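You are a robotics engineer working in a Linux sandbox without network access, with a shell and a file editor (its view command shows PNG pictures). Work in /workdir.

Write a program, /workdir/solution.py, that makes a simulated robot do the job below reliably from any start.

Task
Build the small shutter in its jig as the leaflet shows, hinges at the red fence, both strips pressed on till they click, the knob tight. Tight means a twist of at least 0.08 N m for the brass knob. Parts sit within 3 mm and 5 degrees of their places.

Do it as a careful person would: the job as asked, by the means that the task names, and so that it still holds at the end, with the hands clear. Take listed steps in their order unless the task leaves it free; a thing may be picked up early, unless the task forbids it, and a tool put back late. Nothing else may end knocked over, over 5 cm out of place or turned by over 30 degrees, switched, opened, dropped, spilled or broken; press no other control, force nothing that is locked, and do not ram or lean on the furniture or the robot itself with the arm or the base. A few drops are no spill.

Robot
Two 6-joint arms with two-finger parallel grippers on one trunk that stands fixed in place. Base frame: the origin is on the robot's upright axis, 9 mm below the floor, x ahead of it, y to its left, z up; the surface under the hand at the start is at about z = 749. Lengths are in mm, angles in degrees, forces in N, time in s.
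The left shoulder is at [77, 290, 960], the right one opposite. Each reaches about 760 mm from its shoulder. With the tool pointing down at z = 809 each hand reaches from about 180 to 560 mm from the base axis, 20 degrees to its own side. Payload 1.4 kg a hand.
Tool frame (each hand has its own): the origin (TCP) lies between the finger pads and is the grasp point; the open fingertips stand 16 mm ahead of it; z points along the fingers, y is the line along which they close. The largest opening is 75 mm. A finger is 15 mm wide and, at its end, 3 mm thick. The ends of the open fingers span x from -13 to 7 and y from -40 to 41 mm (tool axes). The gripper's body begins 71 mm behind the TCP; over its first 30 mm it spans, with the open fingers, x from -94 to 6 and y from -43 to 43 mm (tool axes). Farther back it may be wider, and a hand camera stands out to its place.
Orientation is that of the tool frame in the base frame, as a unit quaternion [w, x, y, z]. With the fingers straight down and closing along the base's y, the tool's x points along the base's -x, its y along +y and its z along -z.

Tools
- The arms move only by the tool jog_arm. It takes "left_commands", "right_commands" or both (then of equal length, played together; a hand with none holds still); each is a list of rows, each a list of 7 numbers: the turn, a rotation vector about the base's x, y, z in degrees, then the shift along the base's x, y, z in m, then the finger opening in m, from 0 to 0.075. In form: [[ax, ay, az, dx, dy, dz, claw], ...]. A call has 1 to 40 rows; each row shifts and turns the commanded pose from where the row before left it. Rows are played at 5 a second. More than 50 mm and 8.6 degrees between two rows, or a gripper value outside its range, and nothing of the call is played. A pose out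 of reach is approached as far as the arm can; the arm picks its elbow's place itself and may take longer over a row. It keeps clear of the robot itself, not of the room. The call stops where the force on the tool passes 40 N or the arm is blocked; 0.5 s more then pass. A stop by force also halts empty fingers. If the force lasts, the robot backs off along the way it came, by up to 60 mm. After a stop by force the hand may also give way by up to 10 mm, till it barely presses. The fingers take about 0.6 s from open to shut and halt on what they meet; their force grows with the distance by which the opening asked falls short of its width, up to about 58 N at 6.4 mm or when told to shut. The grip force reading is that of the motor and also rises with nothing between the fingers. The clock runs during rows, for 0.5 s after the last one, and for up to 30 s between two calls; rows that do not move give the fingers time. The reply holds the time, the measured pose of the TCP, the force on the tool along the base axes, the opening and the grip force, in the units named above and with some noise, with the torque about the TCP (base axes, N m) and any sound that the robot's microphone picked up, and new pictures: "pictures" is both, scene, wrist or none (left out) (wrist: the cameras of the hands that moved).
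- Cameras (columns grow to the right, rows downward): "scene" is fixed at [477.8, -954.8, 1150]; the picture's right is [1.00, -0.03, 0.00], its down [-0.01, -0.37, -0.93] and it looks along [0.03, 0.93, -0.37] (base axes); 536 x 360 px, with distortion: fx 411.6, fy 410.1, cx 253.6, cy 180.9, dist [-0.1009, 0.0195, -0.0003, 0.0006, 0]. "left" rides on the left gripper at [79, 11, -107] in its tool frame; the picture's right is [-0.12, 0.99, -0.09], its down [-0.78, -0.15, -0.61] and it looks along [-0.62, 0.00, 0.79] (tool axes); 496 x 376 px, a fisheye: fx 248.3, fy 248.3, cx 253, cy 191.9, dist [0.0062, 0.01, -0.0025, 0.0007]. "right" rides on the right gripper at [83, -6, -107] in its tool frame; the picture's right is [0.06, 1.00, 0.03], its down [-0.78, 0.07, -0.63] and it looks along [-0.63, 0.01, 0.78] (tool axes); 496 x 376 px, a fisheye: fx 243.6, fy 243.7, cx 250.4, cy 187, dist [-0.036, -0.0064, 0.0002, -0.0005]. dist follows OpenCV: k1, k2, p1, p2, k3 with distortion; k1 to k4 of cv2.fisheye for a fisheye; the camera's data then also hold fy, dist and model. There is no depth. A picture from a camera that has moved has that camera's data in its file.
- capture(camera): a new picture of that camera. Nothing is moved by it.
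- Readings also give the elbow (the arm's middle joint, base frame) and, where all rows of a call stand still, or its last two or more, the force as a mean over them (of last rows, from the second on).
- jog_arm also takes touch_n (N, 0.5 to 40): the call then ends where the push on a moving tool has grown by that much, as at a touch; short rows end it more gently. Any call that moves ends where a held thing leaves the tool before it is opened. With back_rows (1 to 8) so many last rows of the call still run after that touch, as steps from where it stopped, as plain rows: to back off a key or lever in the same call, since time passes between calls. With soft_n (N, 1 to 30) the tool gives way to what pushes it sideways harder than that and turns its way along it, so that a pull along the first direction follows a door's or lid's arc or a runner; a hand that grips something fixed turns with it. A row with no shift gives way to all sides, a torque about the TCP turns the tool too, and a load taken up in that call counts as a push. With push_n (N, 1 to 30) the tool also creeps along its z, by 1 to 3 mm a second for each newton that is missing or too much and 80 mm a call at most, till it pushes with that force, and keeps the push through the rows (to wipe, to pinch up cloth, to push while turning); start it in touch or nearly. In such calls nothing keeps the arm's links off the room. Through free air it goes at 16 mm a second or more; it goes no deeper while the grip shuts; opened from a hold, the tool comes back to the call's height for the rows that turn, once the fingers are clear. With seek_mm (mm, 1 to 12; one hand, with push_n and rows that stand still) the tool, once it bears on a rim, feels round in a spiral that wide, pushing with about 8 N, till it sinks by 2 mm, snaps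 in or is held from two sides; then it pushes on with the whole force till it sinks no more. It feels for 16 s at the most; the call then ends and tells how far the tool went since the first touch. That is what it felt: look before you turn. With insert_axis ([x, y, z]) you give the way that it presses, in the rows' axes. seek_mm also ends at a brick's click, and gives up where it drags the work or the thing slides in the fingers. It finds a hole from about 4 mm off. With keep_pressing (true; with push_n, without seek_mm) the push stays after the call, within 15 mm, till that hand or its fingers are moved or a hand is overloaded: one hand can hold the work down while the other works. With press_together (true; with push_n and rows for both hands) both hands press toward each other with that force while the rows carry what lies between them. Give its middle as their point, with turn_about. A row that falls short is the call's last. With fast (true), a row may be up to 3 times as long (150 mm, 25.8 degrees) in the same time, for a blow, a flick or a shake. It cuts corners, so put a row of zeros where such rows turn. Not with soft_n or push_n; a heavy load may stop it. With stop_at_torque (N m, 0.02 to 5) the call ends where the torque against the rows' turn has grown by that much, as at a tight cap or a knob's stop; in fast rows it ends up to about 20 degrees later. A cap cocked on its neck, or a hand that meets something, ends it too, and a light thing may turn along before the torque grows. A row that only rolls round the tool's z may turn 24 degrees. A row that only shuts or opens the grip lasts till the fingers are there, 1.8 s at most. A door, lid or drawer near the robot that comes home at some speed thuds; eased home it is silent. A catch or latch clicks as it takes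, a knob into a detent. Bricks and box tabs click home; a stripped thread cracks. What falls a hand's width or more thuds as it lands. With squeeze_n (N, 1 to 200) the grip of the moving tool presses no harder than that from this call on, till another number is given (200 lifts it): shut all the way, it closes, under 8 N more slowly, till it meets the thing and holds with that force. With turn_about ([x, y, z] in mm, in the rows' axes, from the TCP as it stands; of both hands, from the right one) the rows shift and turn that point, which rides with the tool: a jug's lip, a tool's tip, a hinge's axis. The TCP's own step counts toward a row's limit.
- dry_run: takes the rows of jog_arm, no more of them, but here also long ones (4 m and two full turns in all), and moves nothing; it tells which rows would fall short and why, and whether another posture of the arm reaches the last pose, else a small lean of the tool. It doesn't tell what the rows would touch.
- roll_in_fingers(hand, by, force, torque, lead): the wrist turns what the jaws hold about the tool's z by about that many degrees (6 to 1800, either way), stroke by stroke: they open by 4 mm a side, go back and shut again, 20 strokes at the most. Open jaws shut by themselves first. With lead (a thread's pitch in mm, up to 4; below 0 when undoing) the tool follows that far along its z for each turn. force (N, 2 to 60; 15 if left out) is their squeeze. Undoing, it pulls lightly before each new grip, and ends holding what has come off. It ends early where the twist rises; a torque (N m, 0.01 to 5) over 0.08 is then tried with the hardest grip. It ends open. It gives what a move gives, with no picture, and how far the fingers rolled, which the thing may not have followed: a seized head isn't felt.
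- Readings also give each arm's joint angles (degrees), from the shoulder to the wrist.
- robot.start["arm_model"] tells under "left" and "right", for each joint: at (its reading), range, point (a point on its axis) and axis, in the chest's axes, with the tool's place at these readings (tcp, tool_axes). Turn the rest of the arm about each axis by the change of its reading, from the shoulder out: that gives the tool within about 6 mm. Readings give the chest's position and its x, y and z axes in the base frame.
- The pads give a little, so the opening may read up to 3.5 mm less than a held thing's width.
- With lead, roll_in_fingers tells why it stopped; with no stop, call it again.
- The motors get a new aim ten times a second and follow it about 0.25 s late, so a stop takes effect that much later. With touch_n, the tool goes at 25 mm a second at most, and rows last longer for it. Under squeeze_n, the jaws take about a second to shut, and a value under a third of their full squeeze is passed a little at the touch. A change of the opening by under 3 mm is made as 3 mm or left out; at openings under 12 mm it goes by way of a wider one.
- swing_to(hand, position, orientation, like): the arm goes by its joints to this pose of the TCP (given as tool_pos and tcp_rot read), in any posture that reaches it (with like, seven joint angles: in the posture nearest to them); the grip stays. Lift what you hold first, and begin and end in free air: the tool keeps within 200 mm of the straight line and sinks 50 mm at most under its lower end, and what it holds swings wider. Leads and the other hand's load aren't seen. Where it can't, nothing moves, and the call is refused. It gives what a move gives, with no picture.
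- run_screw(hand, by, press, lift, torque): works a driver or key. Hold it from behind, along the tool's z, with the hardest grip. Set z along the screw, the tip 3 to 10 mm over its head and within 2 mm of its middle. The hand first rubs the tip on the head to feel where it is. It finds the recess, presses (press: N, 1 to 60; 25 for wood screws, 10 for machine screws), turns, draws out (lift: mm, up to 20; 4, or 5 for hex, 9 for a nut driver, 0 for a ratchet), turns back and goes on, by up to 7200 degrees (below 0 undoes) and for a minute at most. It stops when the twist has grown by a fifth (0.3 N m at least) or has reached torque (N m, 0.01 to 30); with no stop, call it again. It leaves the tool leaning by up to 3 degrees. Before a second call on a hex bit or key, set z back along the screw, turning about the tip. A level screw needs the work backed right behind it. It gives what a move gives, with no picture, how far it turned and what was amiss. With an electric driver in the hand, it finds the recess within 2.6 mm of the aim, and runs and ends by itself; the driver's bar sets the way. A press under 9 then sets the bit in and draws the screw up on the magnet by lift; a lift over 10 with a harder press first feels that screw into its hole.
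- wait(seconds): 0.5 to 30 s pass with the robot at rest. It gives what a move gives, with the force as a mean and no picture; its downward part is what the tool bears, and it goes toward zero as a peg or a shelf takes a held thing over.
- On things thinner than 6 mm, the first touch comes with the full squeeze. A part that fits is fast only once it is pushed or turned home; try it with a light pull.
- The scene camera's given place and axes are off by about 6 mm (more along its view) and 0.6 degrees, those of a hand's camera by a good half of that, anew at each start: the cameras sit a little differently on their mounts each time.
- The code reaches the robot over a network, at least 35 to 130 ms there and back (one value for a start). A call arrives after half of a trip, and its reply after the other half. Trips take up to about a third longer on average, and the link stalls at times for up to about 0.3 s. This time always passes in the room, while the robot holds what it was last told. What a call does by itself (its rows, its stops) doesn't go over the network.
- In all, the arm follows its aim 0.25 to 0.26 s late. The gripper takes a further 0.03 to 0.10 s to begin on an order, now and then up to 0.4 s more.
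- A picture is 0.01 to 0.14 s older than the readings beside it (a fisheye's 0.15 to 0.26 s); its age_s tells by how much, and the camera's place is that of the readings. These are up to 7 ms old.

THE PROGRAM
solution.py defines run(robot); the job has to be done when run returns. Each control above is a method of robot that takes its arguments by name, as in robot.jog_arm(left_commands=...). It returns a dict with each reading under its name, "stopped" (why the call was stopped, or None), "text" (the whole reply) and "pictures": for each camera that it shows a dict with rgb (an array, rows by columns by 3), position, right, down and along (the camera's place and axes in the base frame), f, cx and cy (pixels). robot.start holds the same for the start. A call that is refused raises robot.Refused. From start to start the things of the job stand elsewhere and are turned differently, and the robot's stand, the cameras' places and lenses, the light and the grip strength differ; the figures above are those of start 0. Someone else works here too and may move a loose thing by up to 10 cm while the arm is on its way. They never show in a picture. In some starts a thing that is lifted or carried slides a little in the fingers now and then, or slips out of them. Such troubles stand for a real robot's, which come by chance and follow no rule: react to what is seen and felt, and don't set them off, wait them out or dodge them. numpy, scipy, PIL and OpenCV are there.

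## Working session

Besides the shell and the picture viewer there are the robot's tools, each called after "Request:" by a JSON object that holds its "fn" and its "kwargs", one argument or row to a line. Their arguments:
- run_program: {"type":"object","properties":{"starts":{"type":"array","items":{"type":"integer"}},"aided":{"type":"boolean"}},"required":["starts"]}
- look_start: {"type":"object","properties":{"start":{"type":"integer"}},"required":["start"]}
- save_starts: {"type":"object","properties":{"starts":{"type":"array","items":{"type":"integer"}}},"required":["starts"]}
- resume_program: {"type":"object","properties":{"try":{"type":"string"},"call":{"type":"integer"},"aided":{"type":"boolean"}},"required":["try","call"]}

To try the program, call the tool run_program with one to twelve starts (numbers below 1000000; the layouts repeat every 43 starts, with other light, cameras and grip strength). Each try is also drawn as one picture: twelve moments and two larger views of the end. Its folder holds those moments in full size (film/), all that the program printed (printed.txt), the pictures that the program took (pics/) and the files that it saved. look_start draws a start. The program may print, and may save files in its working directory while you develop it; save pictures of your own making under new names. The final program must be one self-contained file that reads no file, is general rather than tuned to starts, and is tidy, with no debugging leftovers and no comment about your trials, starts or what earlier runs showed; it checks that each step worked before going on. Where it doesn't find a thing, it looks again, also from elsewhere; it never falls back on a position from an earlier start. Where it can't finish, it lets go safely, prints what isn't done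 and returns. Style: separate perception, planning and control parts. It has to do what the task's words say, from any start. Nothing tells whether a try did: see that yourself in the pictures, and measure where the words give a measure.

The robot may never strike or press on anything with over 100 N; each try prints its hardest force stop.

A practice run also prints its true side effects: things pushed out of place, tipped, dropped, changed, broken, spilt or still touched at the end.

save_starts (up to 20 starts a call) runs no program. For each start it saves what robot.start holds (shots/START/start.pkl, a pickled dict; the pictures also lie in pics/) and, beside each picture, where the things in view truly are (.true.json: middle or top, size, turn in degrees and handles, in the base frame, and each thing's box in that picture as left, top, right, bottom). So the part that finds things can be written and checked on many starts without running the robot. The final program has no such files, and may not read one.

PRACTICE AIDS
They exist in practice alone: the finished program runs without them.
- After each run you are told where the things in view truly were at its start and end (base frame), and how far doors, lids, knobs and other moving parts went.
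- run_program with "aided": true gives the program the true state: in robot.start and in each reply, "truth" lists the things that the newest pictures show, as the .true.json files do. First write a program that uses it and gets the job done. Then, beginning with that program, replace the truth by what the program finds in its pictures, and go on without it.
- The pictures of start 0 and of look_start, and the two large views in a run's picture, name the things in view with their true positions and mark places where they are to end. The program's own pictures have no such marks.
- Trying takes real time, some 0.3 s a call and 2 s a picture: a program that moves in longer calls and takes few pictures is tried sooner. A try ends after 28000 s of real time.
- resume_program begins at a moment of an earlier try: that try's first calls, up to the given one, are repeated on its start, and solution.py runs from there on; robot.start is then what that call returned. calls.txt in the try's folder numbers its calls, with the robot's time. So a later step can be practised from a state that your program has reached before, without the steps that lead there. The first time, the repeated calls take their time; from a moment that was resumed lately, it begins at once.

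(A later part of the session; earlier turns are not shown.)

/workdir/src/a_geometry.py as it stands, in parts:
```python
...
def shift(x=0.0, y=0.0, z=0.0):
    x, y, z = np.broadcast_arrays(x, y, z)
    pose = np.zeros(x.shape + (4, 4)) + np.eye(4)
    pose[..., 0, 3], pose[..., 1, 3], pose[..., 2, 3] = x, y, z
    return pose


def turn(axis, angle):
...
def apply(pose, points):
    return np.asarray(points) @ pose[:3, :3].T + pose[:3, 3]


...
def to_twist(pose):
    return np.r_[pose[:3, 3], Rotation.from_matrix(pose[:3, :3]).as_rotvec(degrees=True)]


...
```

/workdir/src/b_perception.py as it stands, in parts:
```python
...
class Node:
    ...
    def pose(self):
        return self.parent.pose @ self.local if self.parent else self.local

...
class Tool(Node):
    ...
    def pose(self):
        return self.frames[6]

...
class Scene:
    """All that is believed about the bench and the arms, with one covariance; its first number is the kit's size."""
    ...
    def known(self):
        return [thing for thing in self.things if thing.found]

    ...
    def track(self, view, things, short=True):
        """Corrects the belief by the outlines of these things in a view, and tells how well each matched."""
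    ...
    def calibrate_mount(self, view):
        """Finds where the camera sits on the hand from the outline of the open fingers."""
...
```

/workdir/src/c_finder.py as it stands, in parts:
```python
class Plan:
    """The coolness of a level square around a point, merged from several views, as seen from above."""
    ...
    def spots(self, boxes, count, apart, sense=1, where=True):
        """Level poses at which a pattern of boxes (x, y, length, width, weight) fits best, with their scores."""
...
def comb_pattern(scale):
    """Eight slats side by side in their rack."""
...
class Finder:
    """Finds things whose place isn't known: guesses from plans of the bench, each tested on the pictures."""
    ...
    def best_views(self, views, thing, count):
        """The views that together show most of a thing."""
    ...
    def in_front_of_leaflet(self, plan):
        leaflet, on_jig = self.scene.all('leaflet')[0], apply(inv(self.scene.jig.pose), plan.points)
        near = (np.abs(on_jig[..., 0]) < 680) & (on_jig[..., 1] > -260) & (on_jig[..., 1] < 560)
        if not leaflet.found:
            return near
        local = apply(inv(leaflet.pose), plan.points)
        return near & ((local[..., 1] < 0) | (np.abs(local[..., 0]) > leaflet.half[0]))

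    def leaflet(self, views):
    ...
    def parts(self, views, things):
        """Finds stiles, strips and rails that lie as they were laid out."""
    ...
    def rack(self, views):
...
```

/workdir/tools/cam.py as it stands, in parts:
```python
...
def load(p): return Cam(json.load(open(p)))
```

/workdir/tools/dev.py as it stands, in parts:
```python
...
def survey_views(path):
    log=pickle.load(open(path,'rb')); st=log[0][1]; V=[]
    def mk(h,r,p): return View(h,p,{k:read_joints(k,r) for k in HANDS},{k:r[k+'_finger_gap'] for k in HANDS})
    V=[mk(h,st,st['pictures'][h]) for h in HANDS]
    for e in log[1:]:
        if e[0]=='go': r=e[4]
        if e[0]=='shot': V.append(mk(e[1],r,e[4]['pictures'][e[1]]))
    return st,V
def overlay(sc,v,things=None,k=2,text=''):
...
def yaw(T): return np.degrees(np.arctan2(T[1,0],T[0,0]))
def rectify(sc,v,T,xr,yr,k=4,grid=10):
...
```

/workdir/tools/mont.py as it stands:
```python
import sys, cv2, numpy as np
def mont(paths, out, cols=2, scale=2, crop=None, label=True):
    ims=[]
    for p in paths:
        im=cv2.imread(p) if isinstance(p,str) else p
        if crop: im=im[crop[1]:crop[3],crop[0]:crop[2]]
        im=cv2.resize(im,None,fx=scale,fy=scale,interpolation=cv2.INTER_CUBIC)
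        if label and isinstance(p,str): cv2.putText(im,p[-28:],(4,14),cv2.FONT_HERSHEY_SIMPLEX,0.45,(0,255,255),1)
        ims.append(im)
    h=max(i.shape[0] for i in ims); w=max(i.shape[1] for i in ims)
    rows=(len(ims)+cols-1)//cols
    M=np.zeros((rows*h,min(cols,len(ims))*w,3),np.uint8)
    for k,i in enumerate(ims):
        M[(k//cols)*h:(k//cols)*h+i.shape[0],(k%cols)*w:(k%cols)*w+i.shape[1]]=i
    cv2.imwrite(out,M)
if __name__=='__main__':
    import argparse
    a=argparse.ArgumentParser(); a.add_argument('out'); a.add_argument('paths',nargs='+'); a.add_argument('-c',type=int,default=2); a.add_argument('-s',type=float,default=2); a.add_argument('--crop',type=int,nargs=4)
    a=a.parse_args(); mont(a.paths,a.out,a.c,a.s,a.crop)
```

View /workdir/view/a.png

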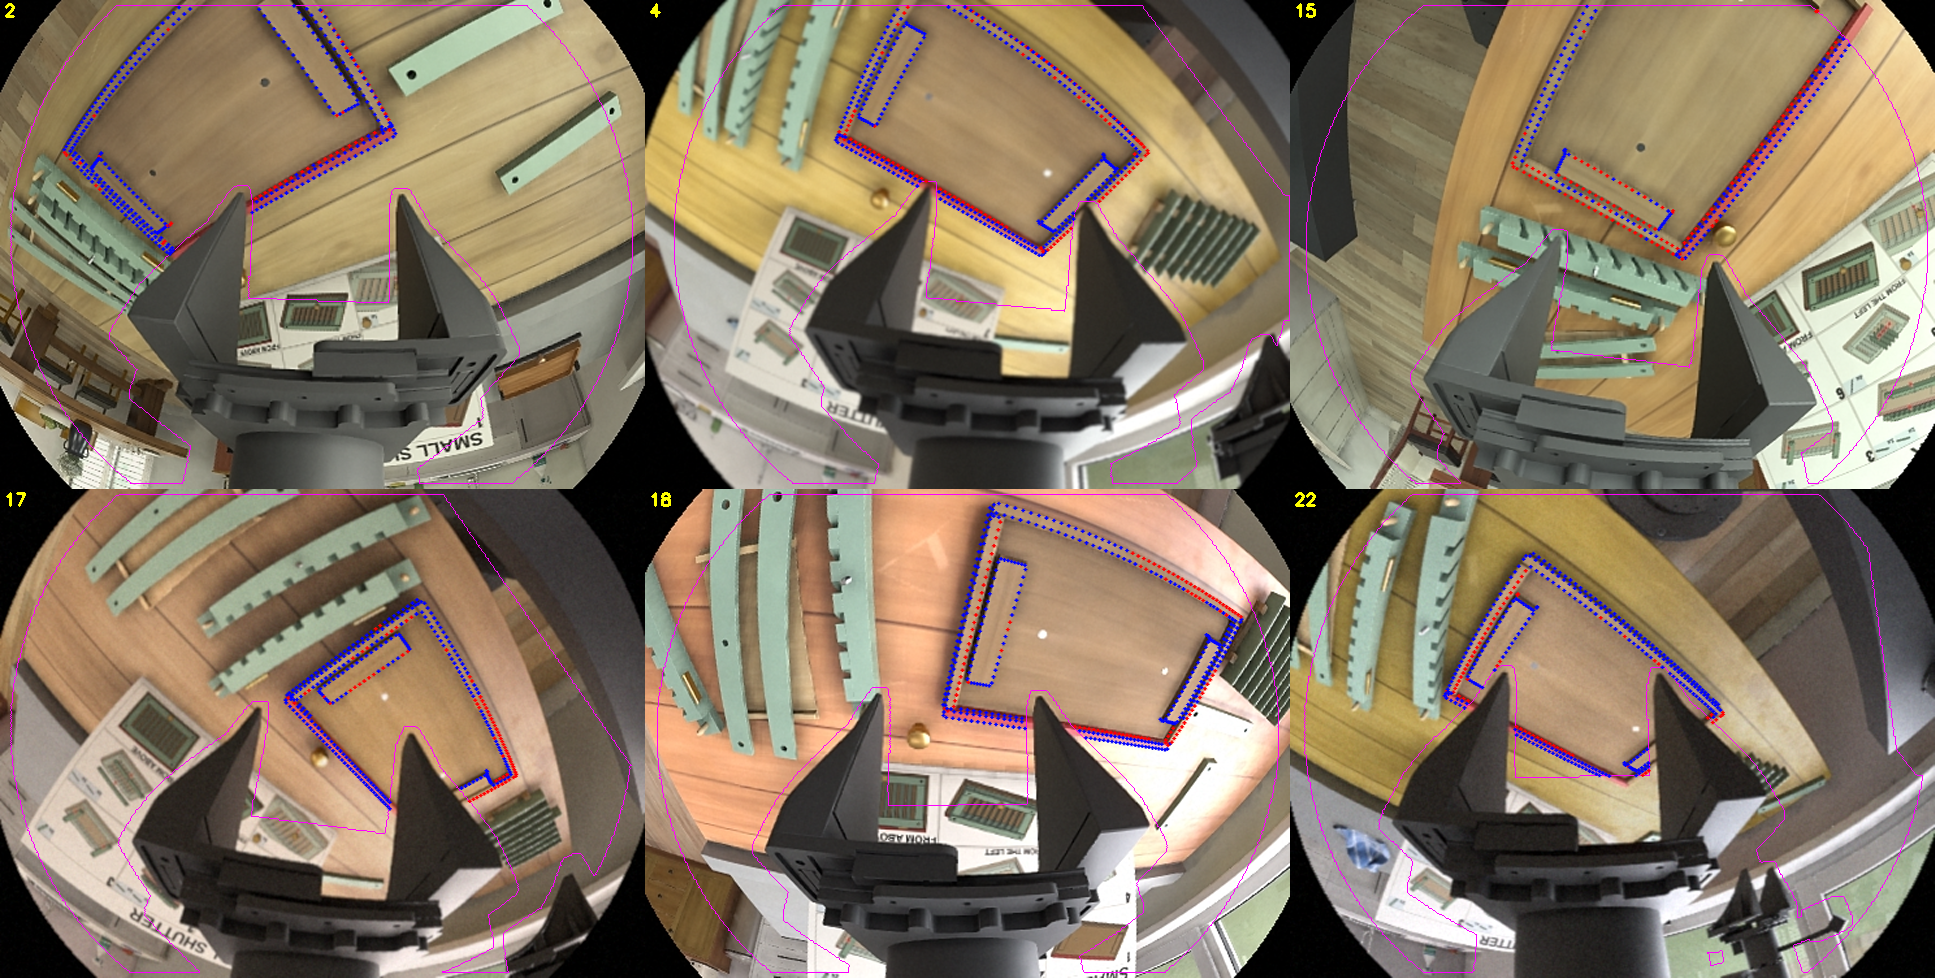

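```bash
cd /workdir && cat > /tmp/a.py <<'E'
exec(open('/workdir/tools/dev.py').read())
ims=[];out={}
def alltruth(s):
    log=pickle.load(open(f'runs/010_start{s}/log.pkl','rb')); T={}
    for e in log:
        for t in e[-1].get('truth',[]): T[(t['name'],tuple(t['centre']))]=t
    return list(T.values())
for s in (2,4,15,17,18,22,29,30):
    st,V=survey_views(f'runs/010_start{s}/log.pkl'); sc=Scene(st); F=Finder(sc); t0=time.time()
    for v in V[:6]: sc.calibrate_mount(v)
    F.jig(V[:6])
    for v in F.best_views(V,sc.jig,10): sc.track(v,[sc.jig])
    F.rack(V); F.parts(V,sc.all('stile','strip','rail'))
    for v in V: sc.track(v,[t for t in sc.known() if t.kind!='rack'])
    F.leaflet(V)
    T=alltruth(s); print(s,'missing',[t.kind for t in sc.things if not t.found],round(time.time()-t0,1),'scale',round(sc.scale,3),[(t['size'],t['centre'],t['yaw'],t['foot_top_z']) for t in T if 'leaflet' in t['name']], sc.all('leaflet')[0].pose[:3,3], round(yaw(sc.all('leaflet')[0].pose)))
    E=[]
    for t in sc.all('stile','strip','rail','slat'):
        if t.found: E.append(min([t.pose[:3,3]-u['centre'] for u in T if t.kind in u['name']],key=norm))
    E=np.array(E); print('  err',np.median(E,0),np.abs(E[2:]-np.median(E,0)).max(0),E[0],E[1])
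    for h in HANDS: print('  ',h[0],sc.tools[h].local[:12],to_twist(shift(*-SHOULDER[h])@sc.tools[h].parent.local))
    out[s]=(sc,V)
    if sc.all('leaflet')[0].found: ims.append(overlay(sc,F.best_views(V,sc.all('leaflet')[0],1)[0],k=1.3,text=str(s)))
mont(ims[:6],'view/a.png',3,1); pickle.dump(out,open('/tmp/sv.pkl','wb'))
E
time python /tmp/a.py
```

```text
2 missing ['slat', 'knob', 'rack', 'rest', 'slat', 'slat', 'slat', 'slat', 'slat', 'slat', 'slat'] 8.3 scale 1.027 [([406.0, 186.0, 256.0], [812.0, 337.0, 859.0], -63.0, [731.0, 987.0])] [728.25 305.96 729.14] -63
  err [ 1.79 -8.63 -1.9 ] [7.8  7.11 0.82] [  2.97 -11.08  -4.6 ] [ 0.61 -8.37 -9.57]
   l [-1.25 -0.49  0.52 -2.44 -1.27  2.03  0.    0.06  0.06  0.51  0.49 -0.  ] [-2.63  0.37 -0.33 -0.06 -0.86 -0.03]
   r [-1.13  0.42  0.02  1.03 -0.78 -2.05  0.    0.04  0.03  0.45  0.68 -0.  ] [ 1.1  -0.7   0.67 -0.05 -0.86 -0.03]
4 missing ['knob', 'rest'] 7.4 scale 0.967 [([389.0, 178.0, 246.0], [700.0, -198.0, 864.0], -87.0, [741.0, 987.0])] [ 610.66 -205.93  742.54] -87
  err [-5.39  0.43  0.68] [3.87 2.67 0.19] [-2.13 -2.   -2.11] [-2.41  1.49 -6.14]
   l [ 1.29 -0.16  0.31  1.02  3.51  3.24  0.    0.04  0.05  0.54  0.38  0.  ] [ 0.    1.02 -0.11  0.2  -0.55  0.04]
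   r [ 0.04  0.04  0.27 -0.61 -0.72  1.49  0.    0.06  0.04  0.53  0.51  0.  ] [-3.61 -2.77  0.08  0.02 -1.38  0.  ]
15 missing ['knob', 'rest'] 7.9 scale 0.994 [] [ 740.04 -204.73  740.37] -112
  err [-1.   -5.03  2.79] [11.03  6.54  0.48] [-12.18  -1.55   0.07] [-11.72   1.76  -4.88]
   l [-1.34 -1.52  0.43 -1.95 -1.01 -0.73  0.    0.08  0.04  0.66  0.49  0.01] [-4.58  0.12 -0.28  0.22 -0.26 -0.04]
   r [ 0.12 -0.28 -0.01  2.89 -0.42 -1.76  0.    0.03  0.03  0.46  0.56  0.  ] [-0.3   0.72  0.24 -0.21 -0.4   0.  ]
17 missing ['knob', 'rest'] 8.1 scale 0.972 [([445.0, 204.0, 281.0], [707.0, -181.0, 880.0], -99.0, [739.0, 1020.0])] [ 605.93 -172.12  739.64] -100
  err [ 2.07 -4.14 -0.11] [6.71 3.01 0.83] [-4.24 -7.5  -2.9 ] [-3.39 -3.56 -6.95]
   l [-0.72 -0.16  0.11 -1.23 -0.67 -0.46  0.    0.04  0.04  0.51  0.33  0.  ] [-2.47 -1.49 -0.19 -0.04 -0.71 -0.02]
   r [-0.01  0.72  0.24  0.21  1.83 -1.68  0.    0.04  0.04  0.54  0.51  0.  ] [-1.69  1.69  0.26  0.22 -1.6   0.  ]
18 missing ['knob', 'rest'] 7.9 scale 1.005 [([445.0, 204.0, 281.0], [644.0, -256.0, 889.0], -99.0, [749.0, 1030.0])] [ 540.41 -236.84  746.39] -100
  err [-2.84  0.43 -1.82] [7.31 2.78 0.29] [-11.19  -5.95  -4.67] [-8.49 -1.85 -9.68]
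   l [-1.13  0.05  0.22 -0.23 -2.34 -1.56  0.    0.02  0.04  0.48  0.28  0.  ] [-1.16  1.46  0.21 -0.17 -0.34 -0.03]
   r [-1.15  0.6   0.82  1.7  -2.39 -0.18  0.    0.03  0.07  0.46  0.4   0.  ] [ 3.37 -1.25 -0.47 -0.09 -1.39 -0.04]
22 missing ['knob', 'rest'] 7.3 scale 0.965 [] [712.7  142.54 738.64] -97
  err [-0.24 -5.36  4.65] [5.27 2.94 1.07] [-3.64 -7.69  1.95] [-3.6  -4.54 -3.07]
   l [-0.   -0.39 -0.09 -1.03  1.36 -2.78  0.    0.05  0.02  0.53  0.42 -0.  ] [-3.7   0.55  0.53  0.07 -0.78 -0.  ]
   r [-0.38 -0.34 -0.05  0.62  0.08  0.4   0.    0.04  0.03  0.57  0.56 -0.  ] [-1.49 -1.12 -0.44  0.14 -0.79 -0.01]
29 missing ['slat', 'knob', 'rack', 'rest', 'slat', 'slat', 'slat', 'slat', 'slat', 'slat', 'slat'] 8.6 scale 1.001 [] [ 711.2  -150.44  749.5 ] -100
  err [3.13 6.65 1.01] [8.74 5.84 0.06] [ 2.66  2.68 -2.6 ] [ 3.61  5.96 -7.59]
   l [ 0.97 -0.27  0.22  1.6  -0.1  -0.34  0.    0.03  0.04  0.5   0.33 -0.  ] [ 0.45 -0.2   0.1   0.07 -0.4   0.03]
   r [ 0.72 -0.05  0.35 -1.51 -0.57  0.03  0.    0.05  0.04  0.56  0.53 -0.  ] [-2.05 -0.09 -0.33 -0.05 -1.3   0.02]
30 missing ['knob', 'rest'] 7.7 scale 1.02 [] [ 704.2  -251.84  745.57] -107
  err [-1.14  3.72 -2.18] [1.66 3.5  0.41] [-1.68 -1.64 -5.35] [ -0.09   1.4  -10.32]
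   l [ 0.03  0.31  0.33 -0.19 -0.91  1.62  0.    0.05  0.05  0.58  0.29  0.  ] [-0.15  0.49 -0.25  0.05 -1.19 -0.  ]
   r [-0.25  0.27  0.75 -0.21 -0.72  1.92  0.    0.03  0.06  0.54  0.51  0.  ] [ 1.38 -0.76  0.07 -0.02 -1.14 -0.01]
real	1m4.904s
user	1m40.079s
sys	0m2.954s
```

View /workdir/view/a.png

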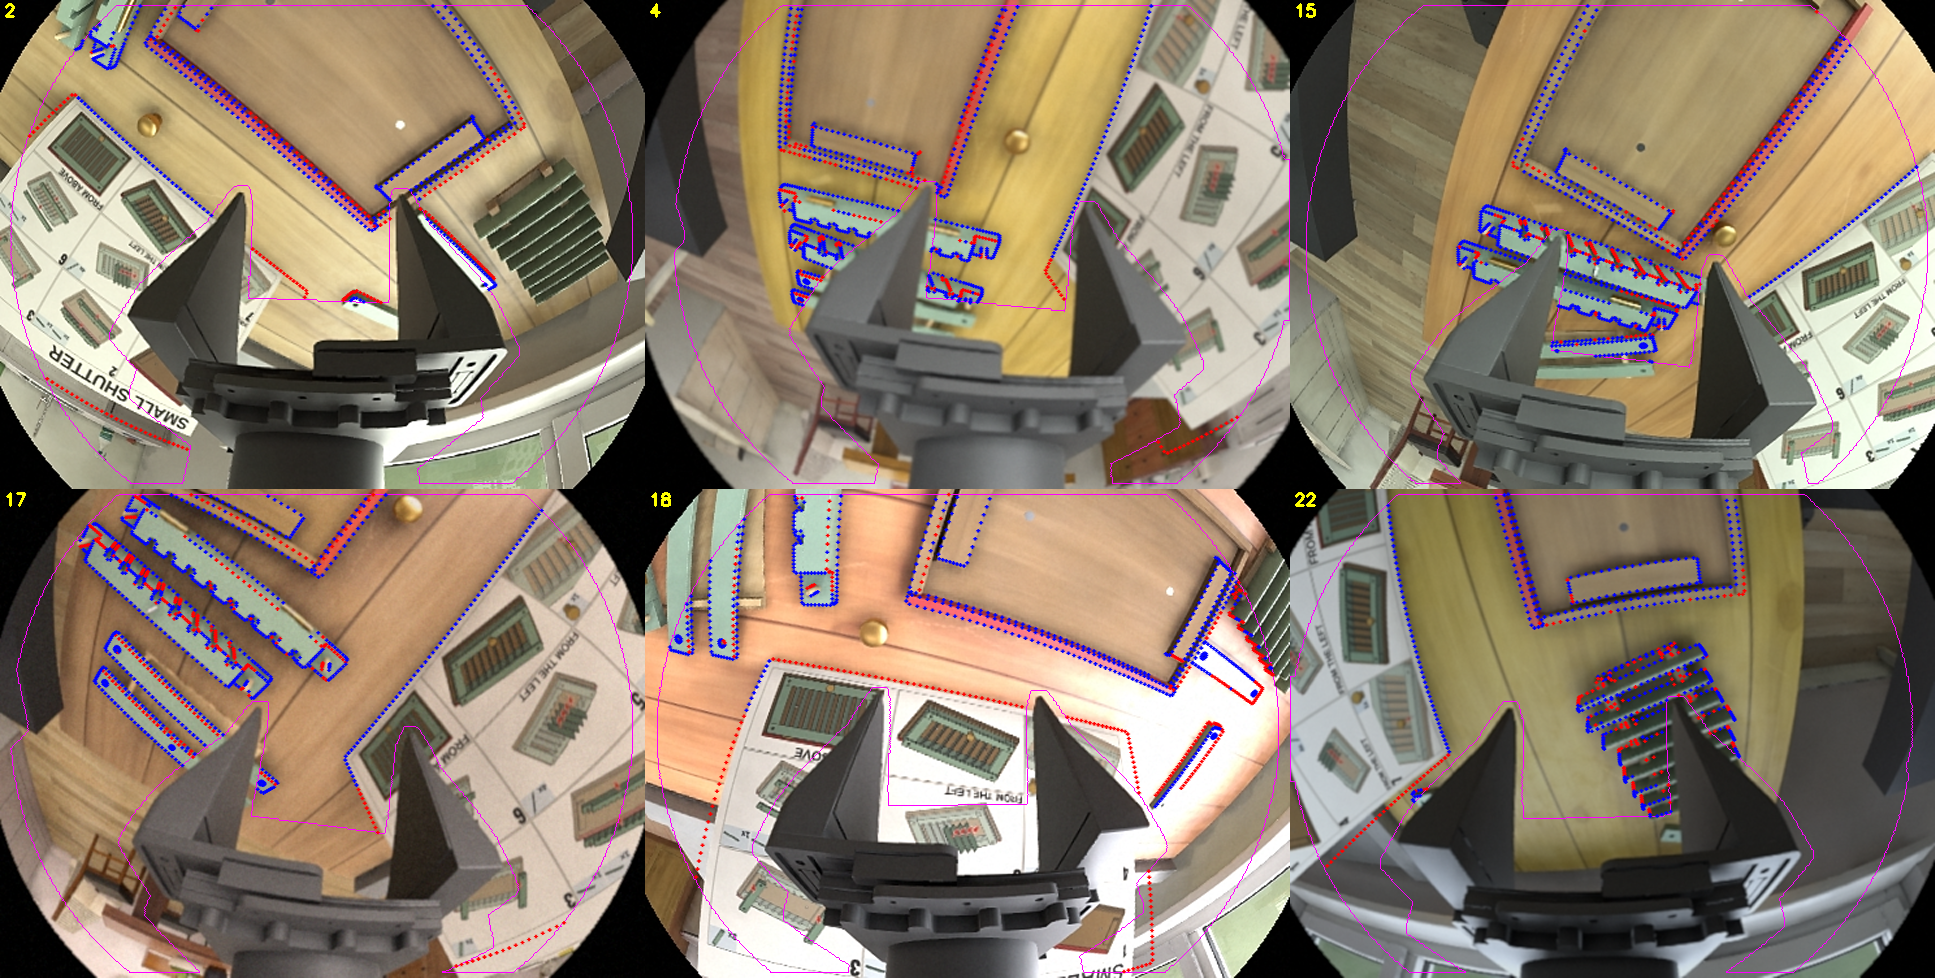

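```bash
cd /workdir && cat > /tmp/a.py <<'E'
exec(open('/workdir/tools/dev.py').read())
out=pickle.load(open('/tmp/sv.pkl','rb')); ims=[]
def trace(*a): print(*a[1:4])
for s in (2,29):
    sc,V=out[s]; F=Finder(sc); plan = Plan(sc, V, apply(sc.jig.pose, [0, 80, 0]), 750, 22)
    print([(a,p[:2,3],yaw(p)) for a,p in plan.spots(comb_pattern(sc.scale), 3, (60, 15), where=F.in_front_of_leaflet(plan))])
for s in (22,4):
    sc,V=out[s]; F=Finder(sc); r=sc.all('rack')[0]; v=F.best_views(V,r,1)[0]
    ims+=[overlay(sc,v,k=3)[:620,300:1250],rectify(sc,v,r.pose@shift(z=16.5)@turn('z',90),(-135,135),(-88,88),3.5)]
    print(np.array([to_twist(t.local) for t in sc.all('slat')]).T)
sc,V=out[22]; F=Finder(sc); a,b=sc.all('strip'); T=shift(*(a.pose[:3,3]+b.pose[:3,3])/2-[0,0,3.5])@turn('z',7)
for v in F.best_views(V,a,2): ims.append(rectify(sc,v,T,(-135,135),(-70,70),3.5))
mont(ims,'view/a.png',2,1)
E
time python /tmp/a.py
```

```text
[(np.float32(0.15305473), array([244.85, 466.02]), np.float64(35.0)), (np.float32(0.13777943), array([264.85, 441.02]), np.float64(35.0)), (np.float32(0.1314128), array([227.35, 491.02]), np.float64(37.5))]
[(np.float32(0.19198817), array([496.8 , 295.85]), np.float64(5.0)), (np.float32(0.16894077), array([486.8 , 263.35]), np.float64(5.0)), (np.float32(0.16245513), array([491.8 , 325.85]), np.float64(2.5))]
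[[   0.84    4.74    0.62   -6.29    0.6     0.63    0.74    0.69]
 [-101.66  -72.97  -43.95  -14.27   14.66   43.49   72.79  101.92]
 [  19.01   19.02   18.86   19.03   19.13   19.1    19.01   19.2 ]
 [  -1.26   -0.56   -0.78   -2.62   -0.87   -1.62   -2.02   -4.53]
 [  -0.01   -0.     -0.      0.02   -0.01   -0.01   -0.01   -0.01]
 [   0.05   -0.3     0.24   -0.37    0.12    0.2     0.19    0.04]]
[[   0.91    0.9     0.91    0.89    0.79    0.79    0.78    0.7 ]
 [-101.99  -72.87  -44.03  -14.52   14.82   43.73   72.79  102.25]
 [  19.32   19.19   19.08   19.19   19.33   19.09   19.     19.31]
 [  -1.1    -0.19    0.51   -1.04   -2.29   -0.08   -0.31   -2.12]
 [  -0.02   -0.02   -0.03   -0.01   -0.      0.01   -0.01    0.02]
 [  -0.     -0.02    0.04    0.02   -0.06    0.07   -0.03   -0.11]]
real	0m3.234s
user	0m3.393s
sys	0m0.388s
```

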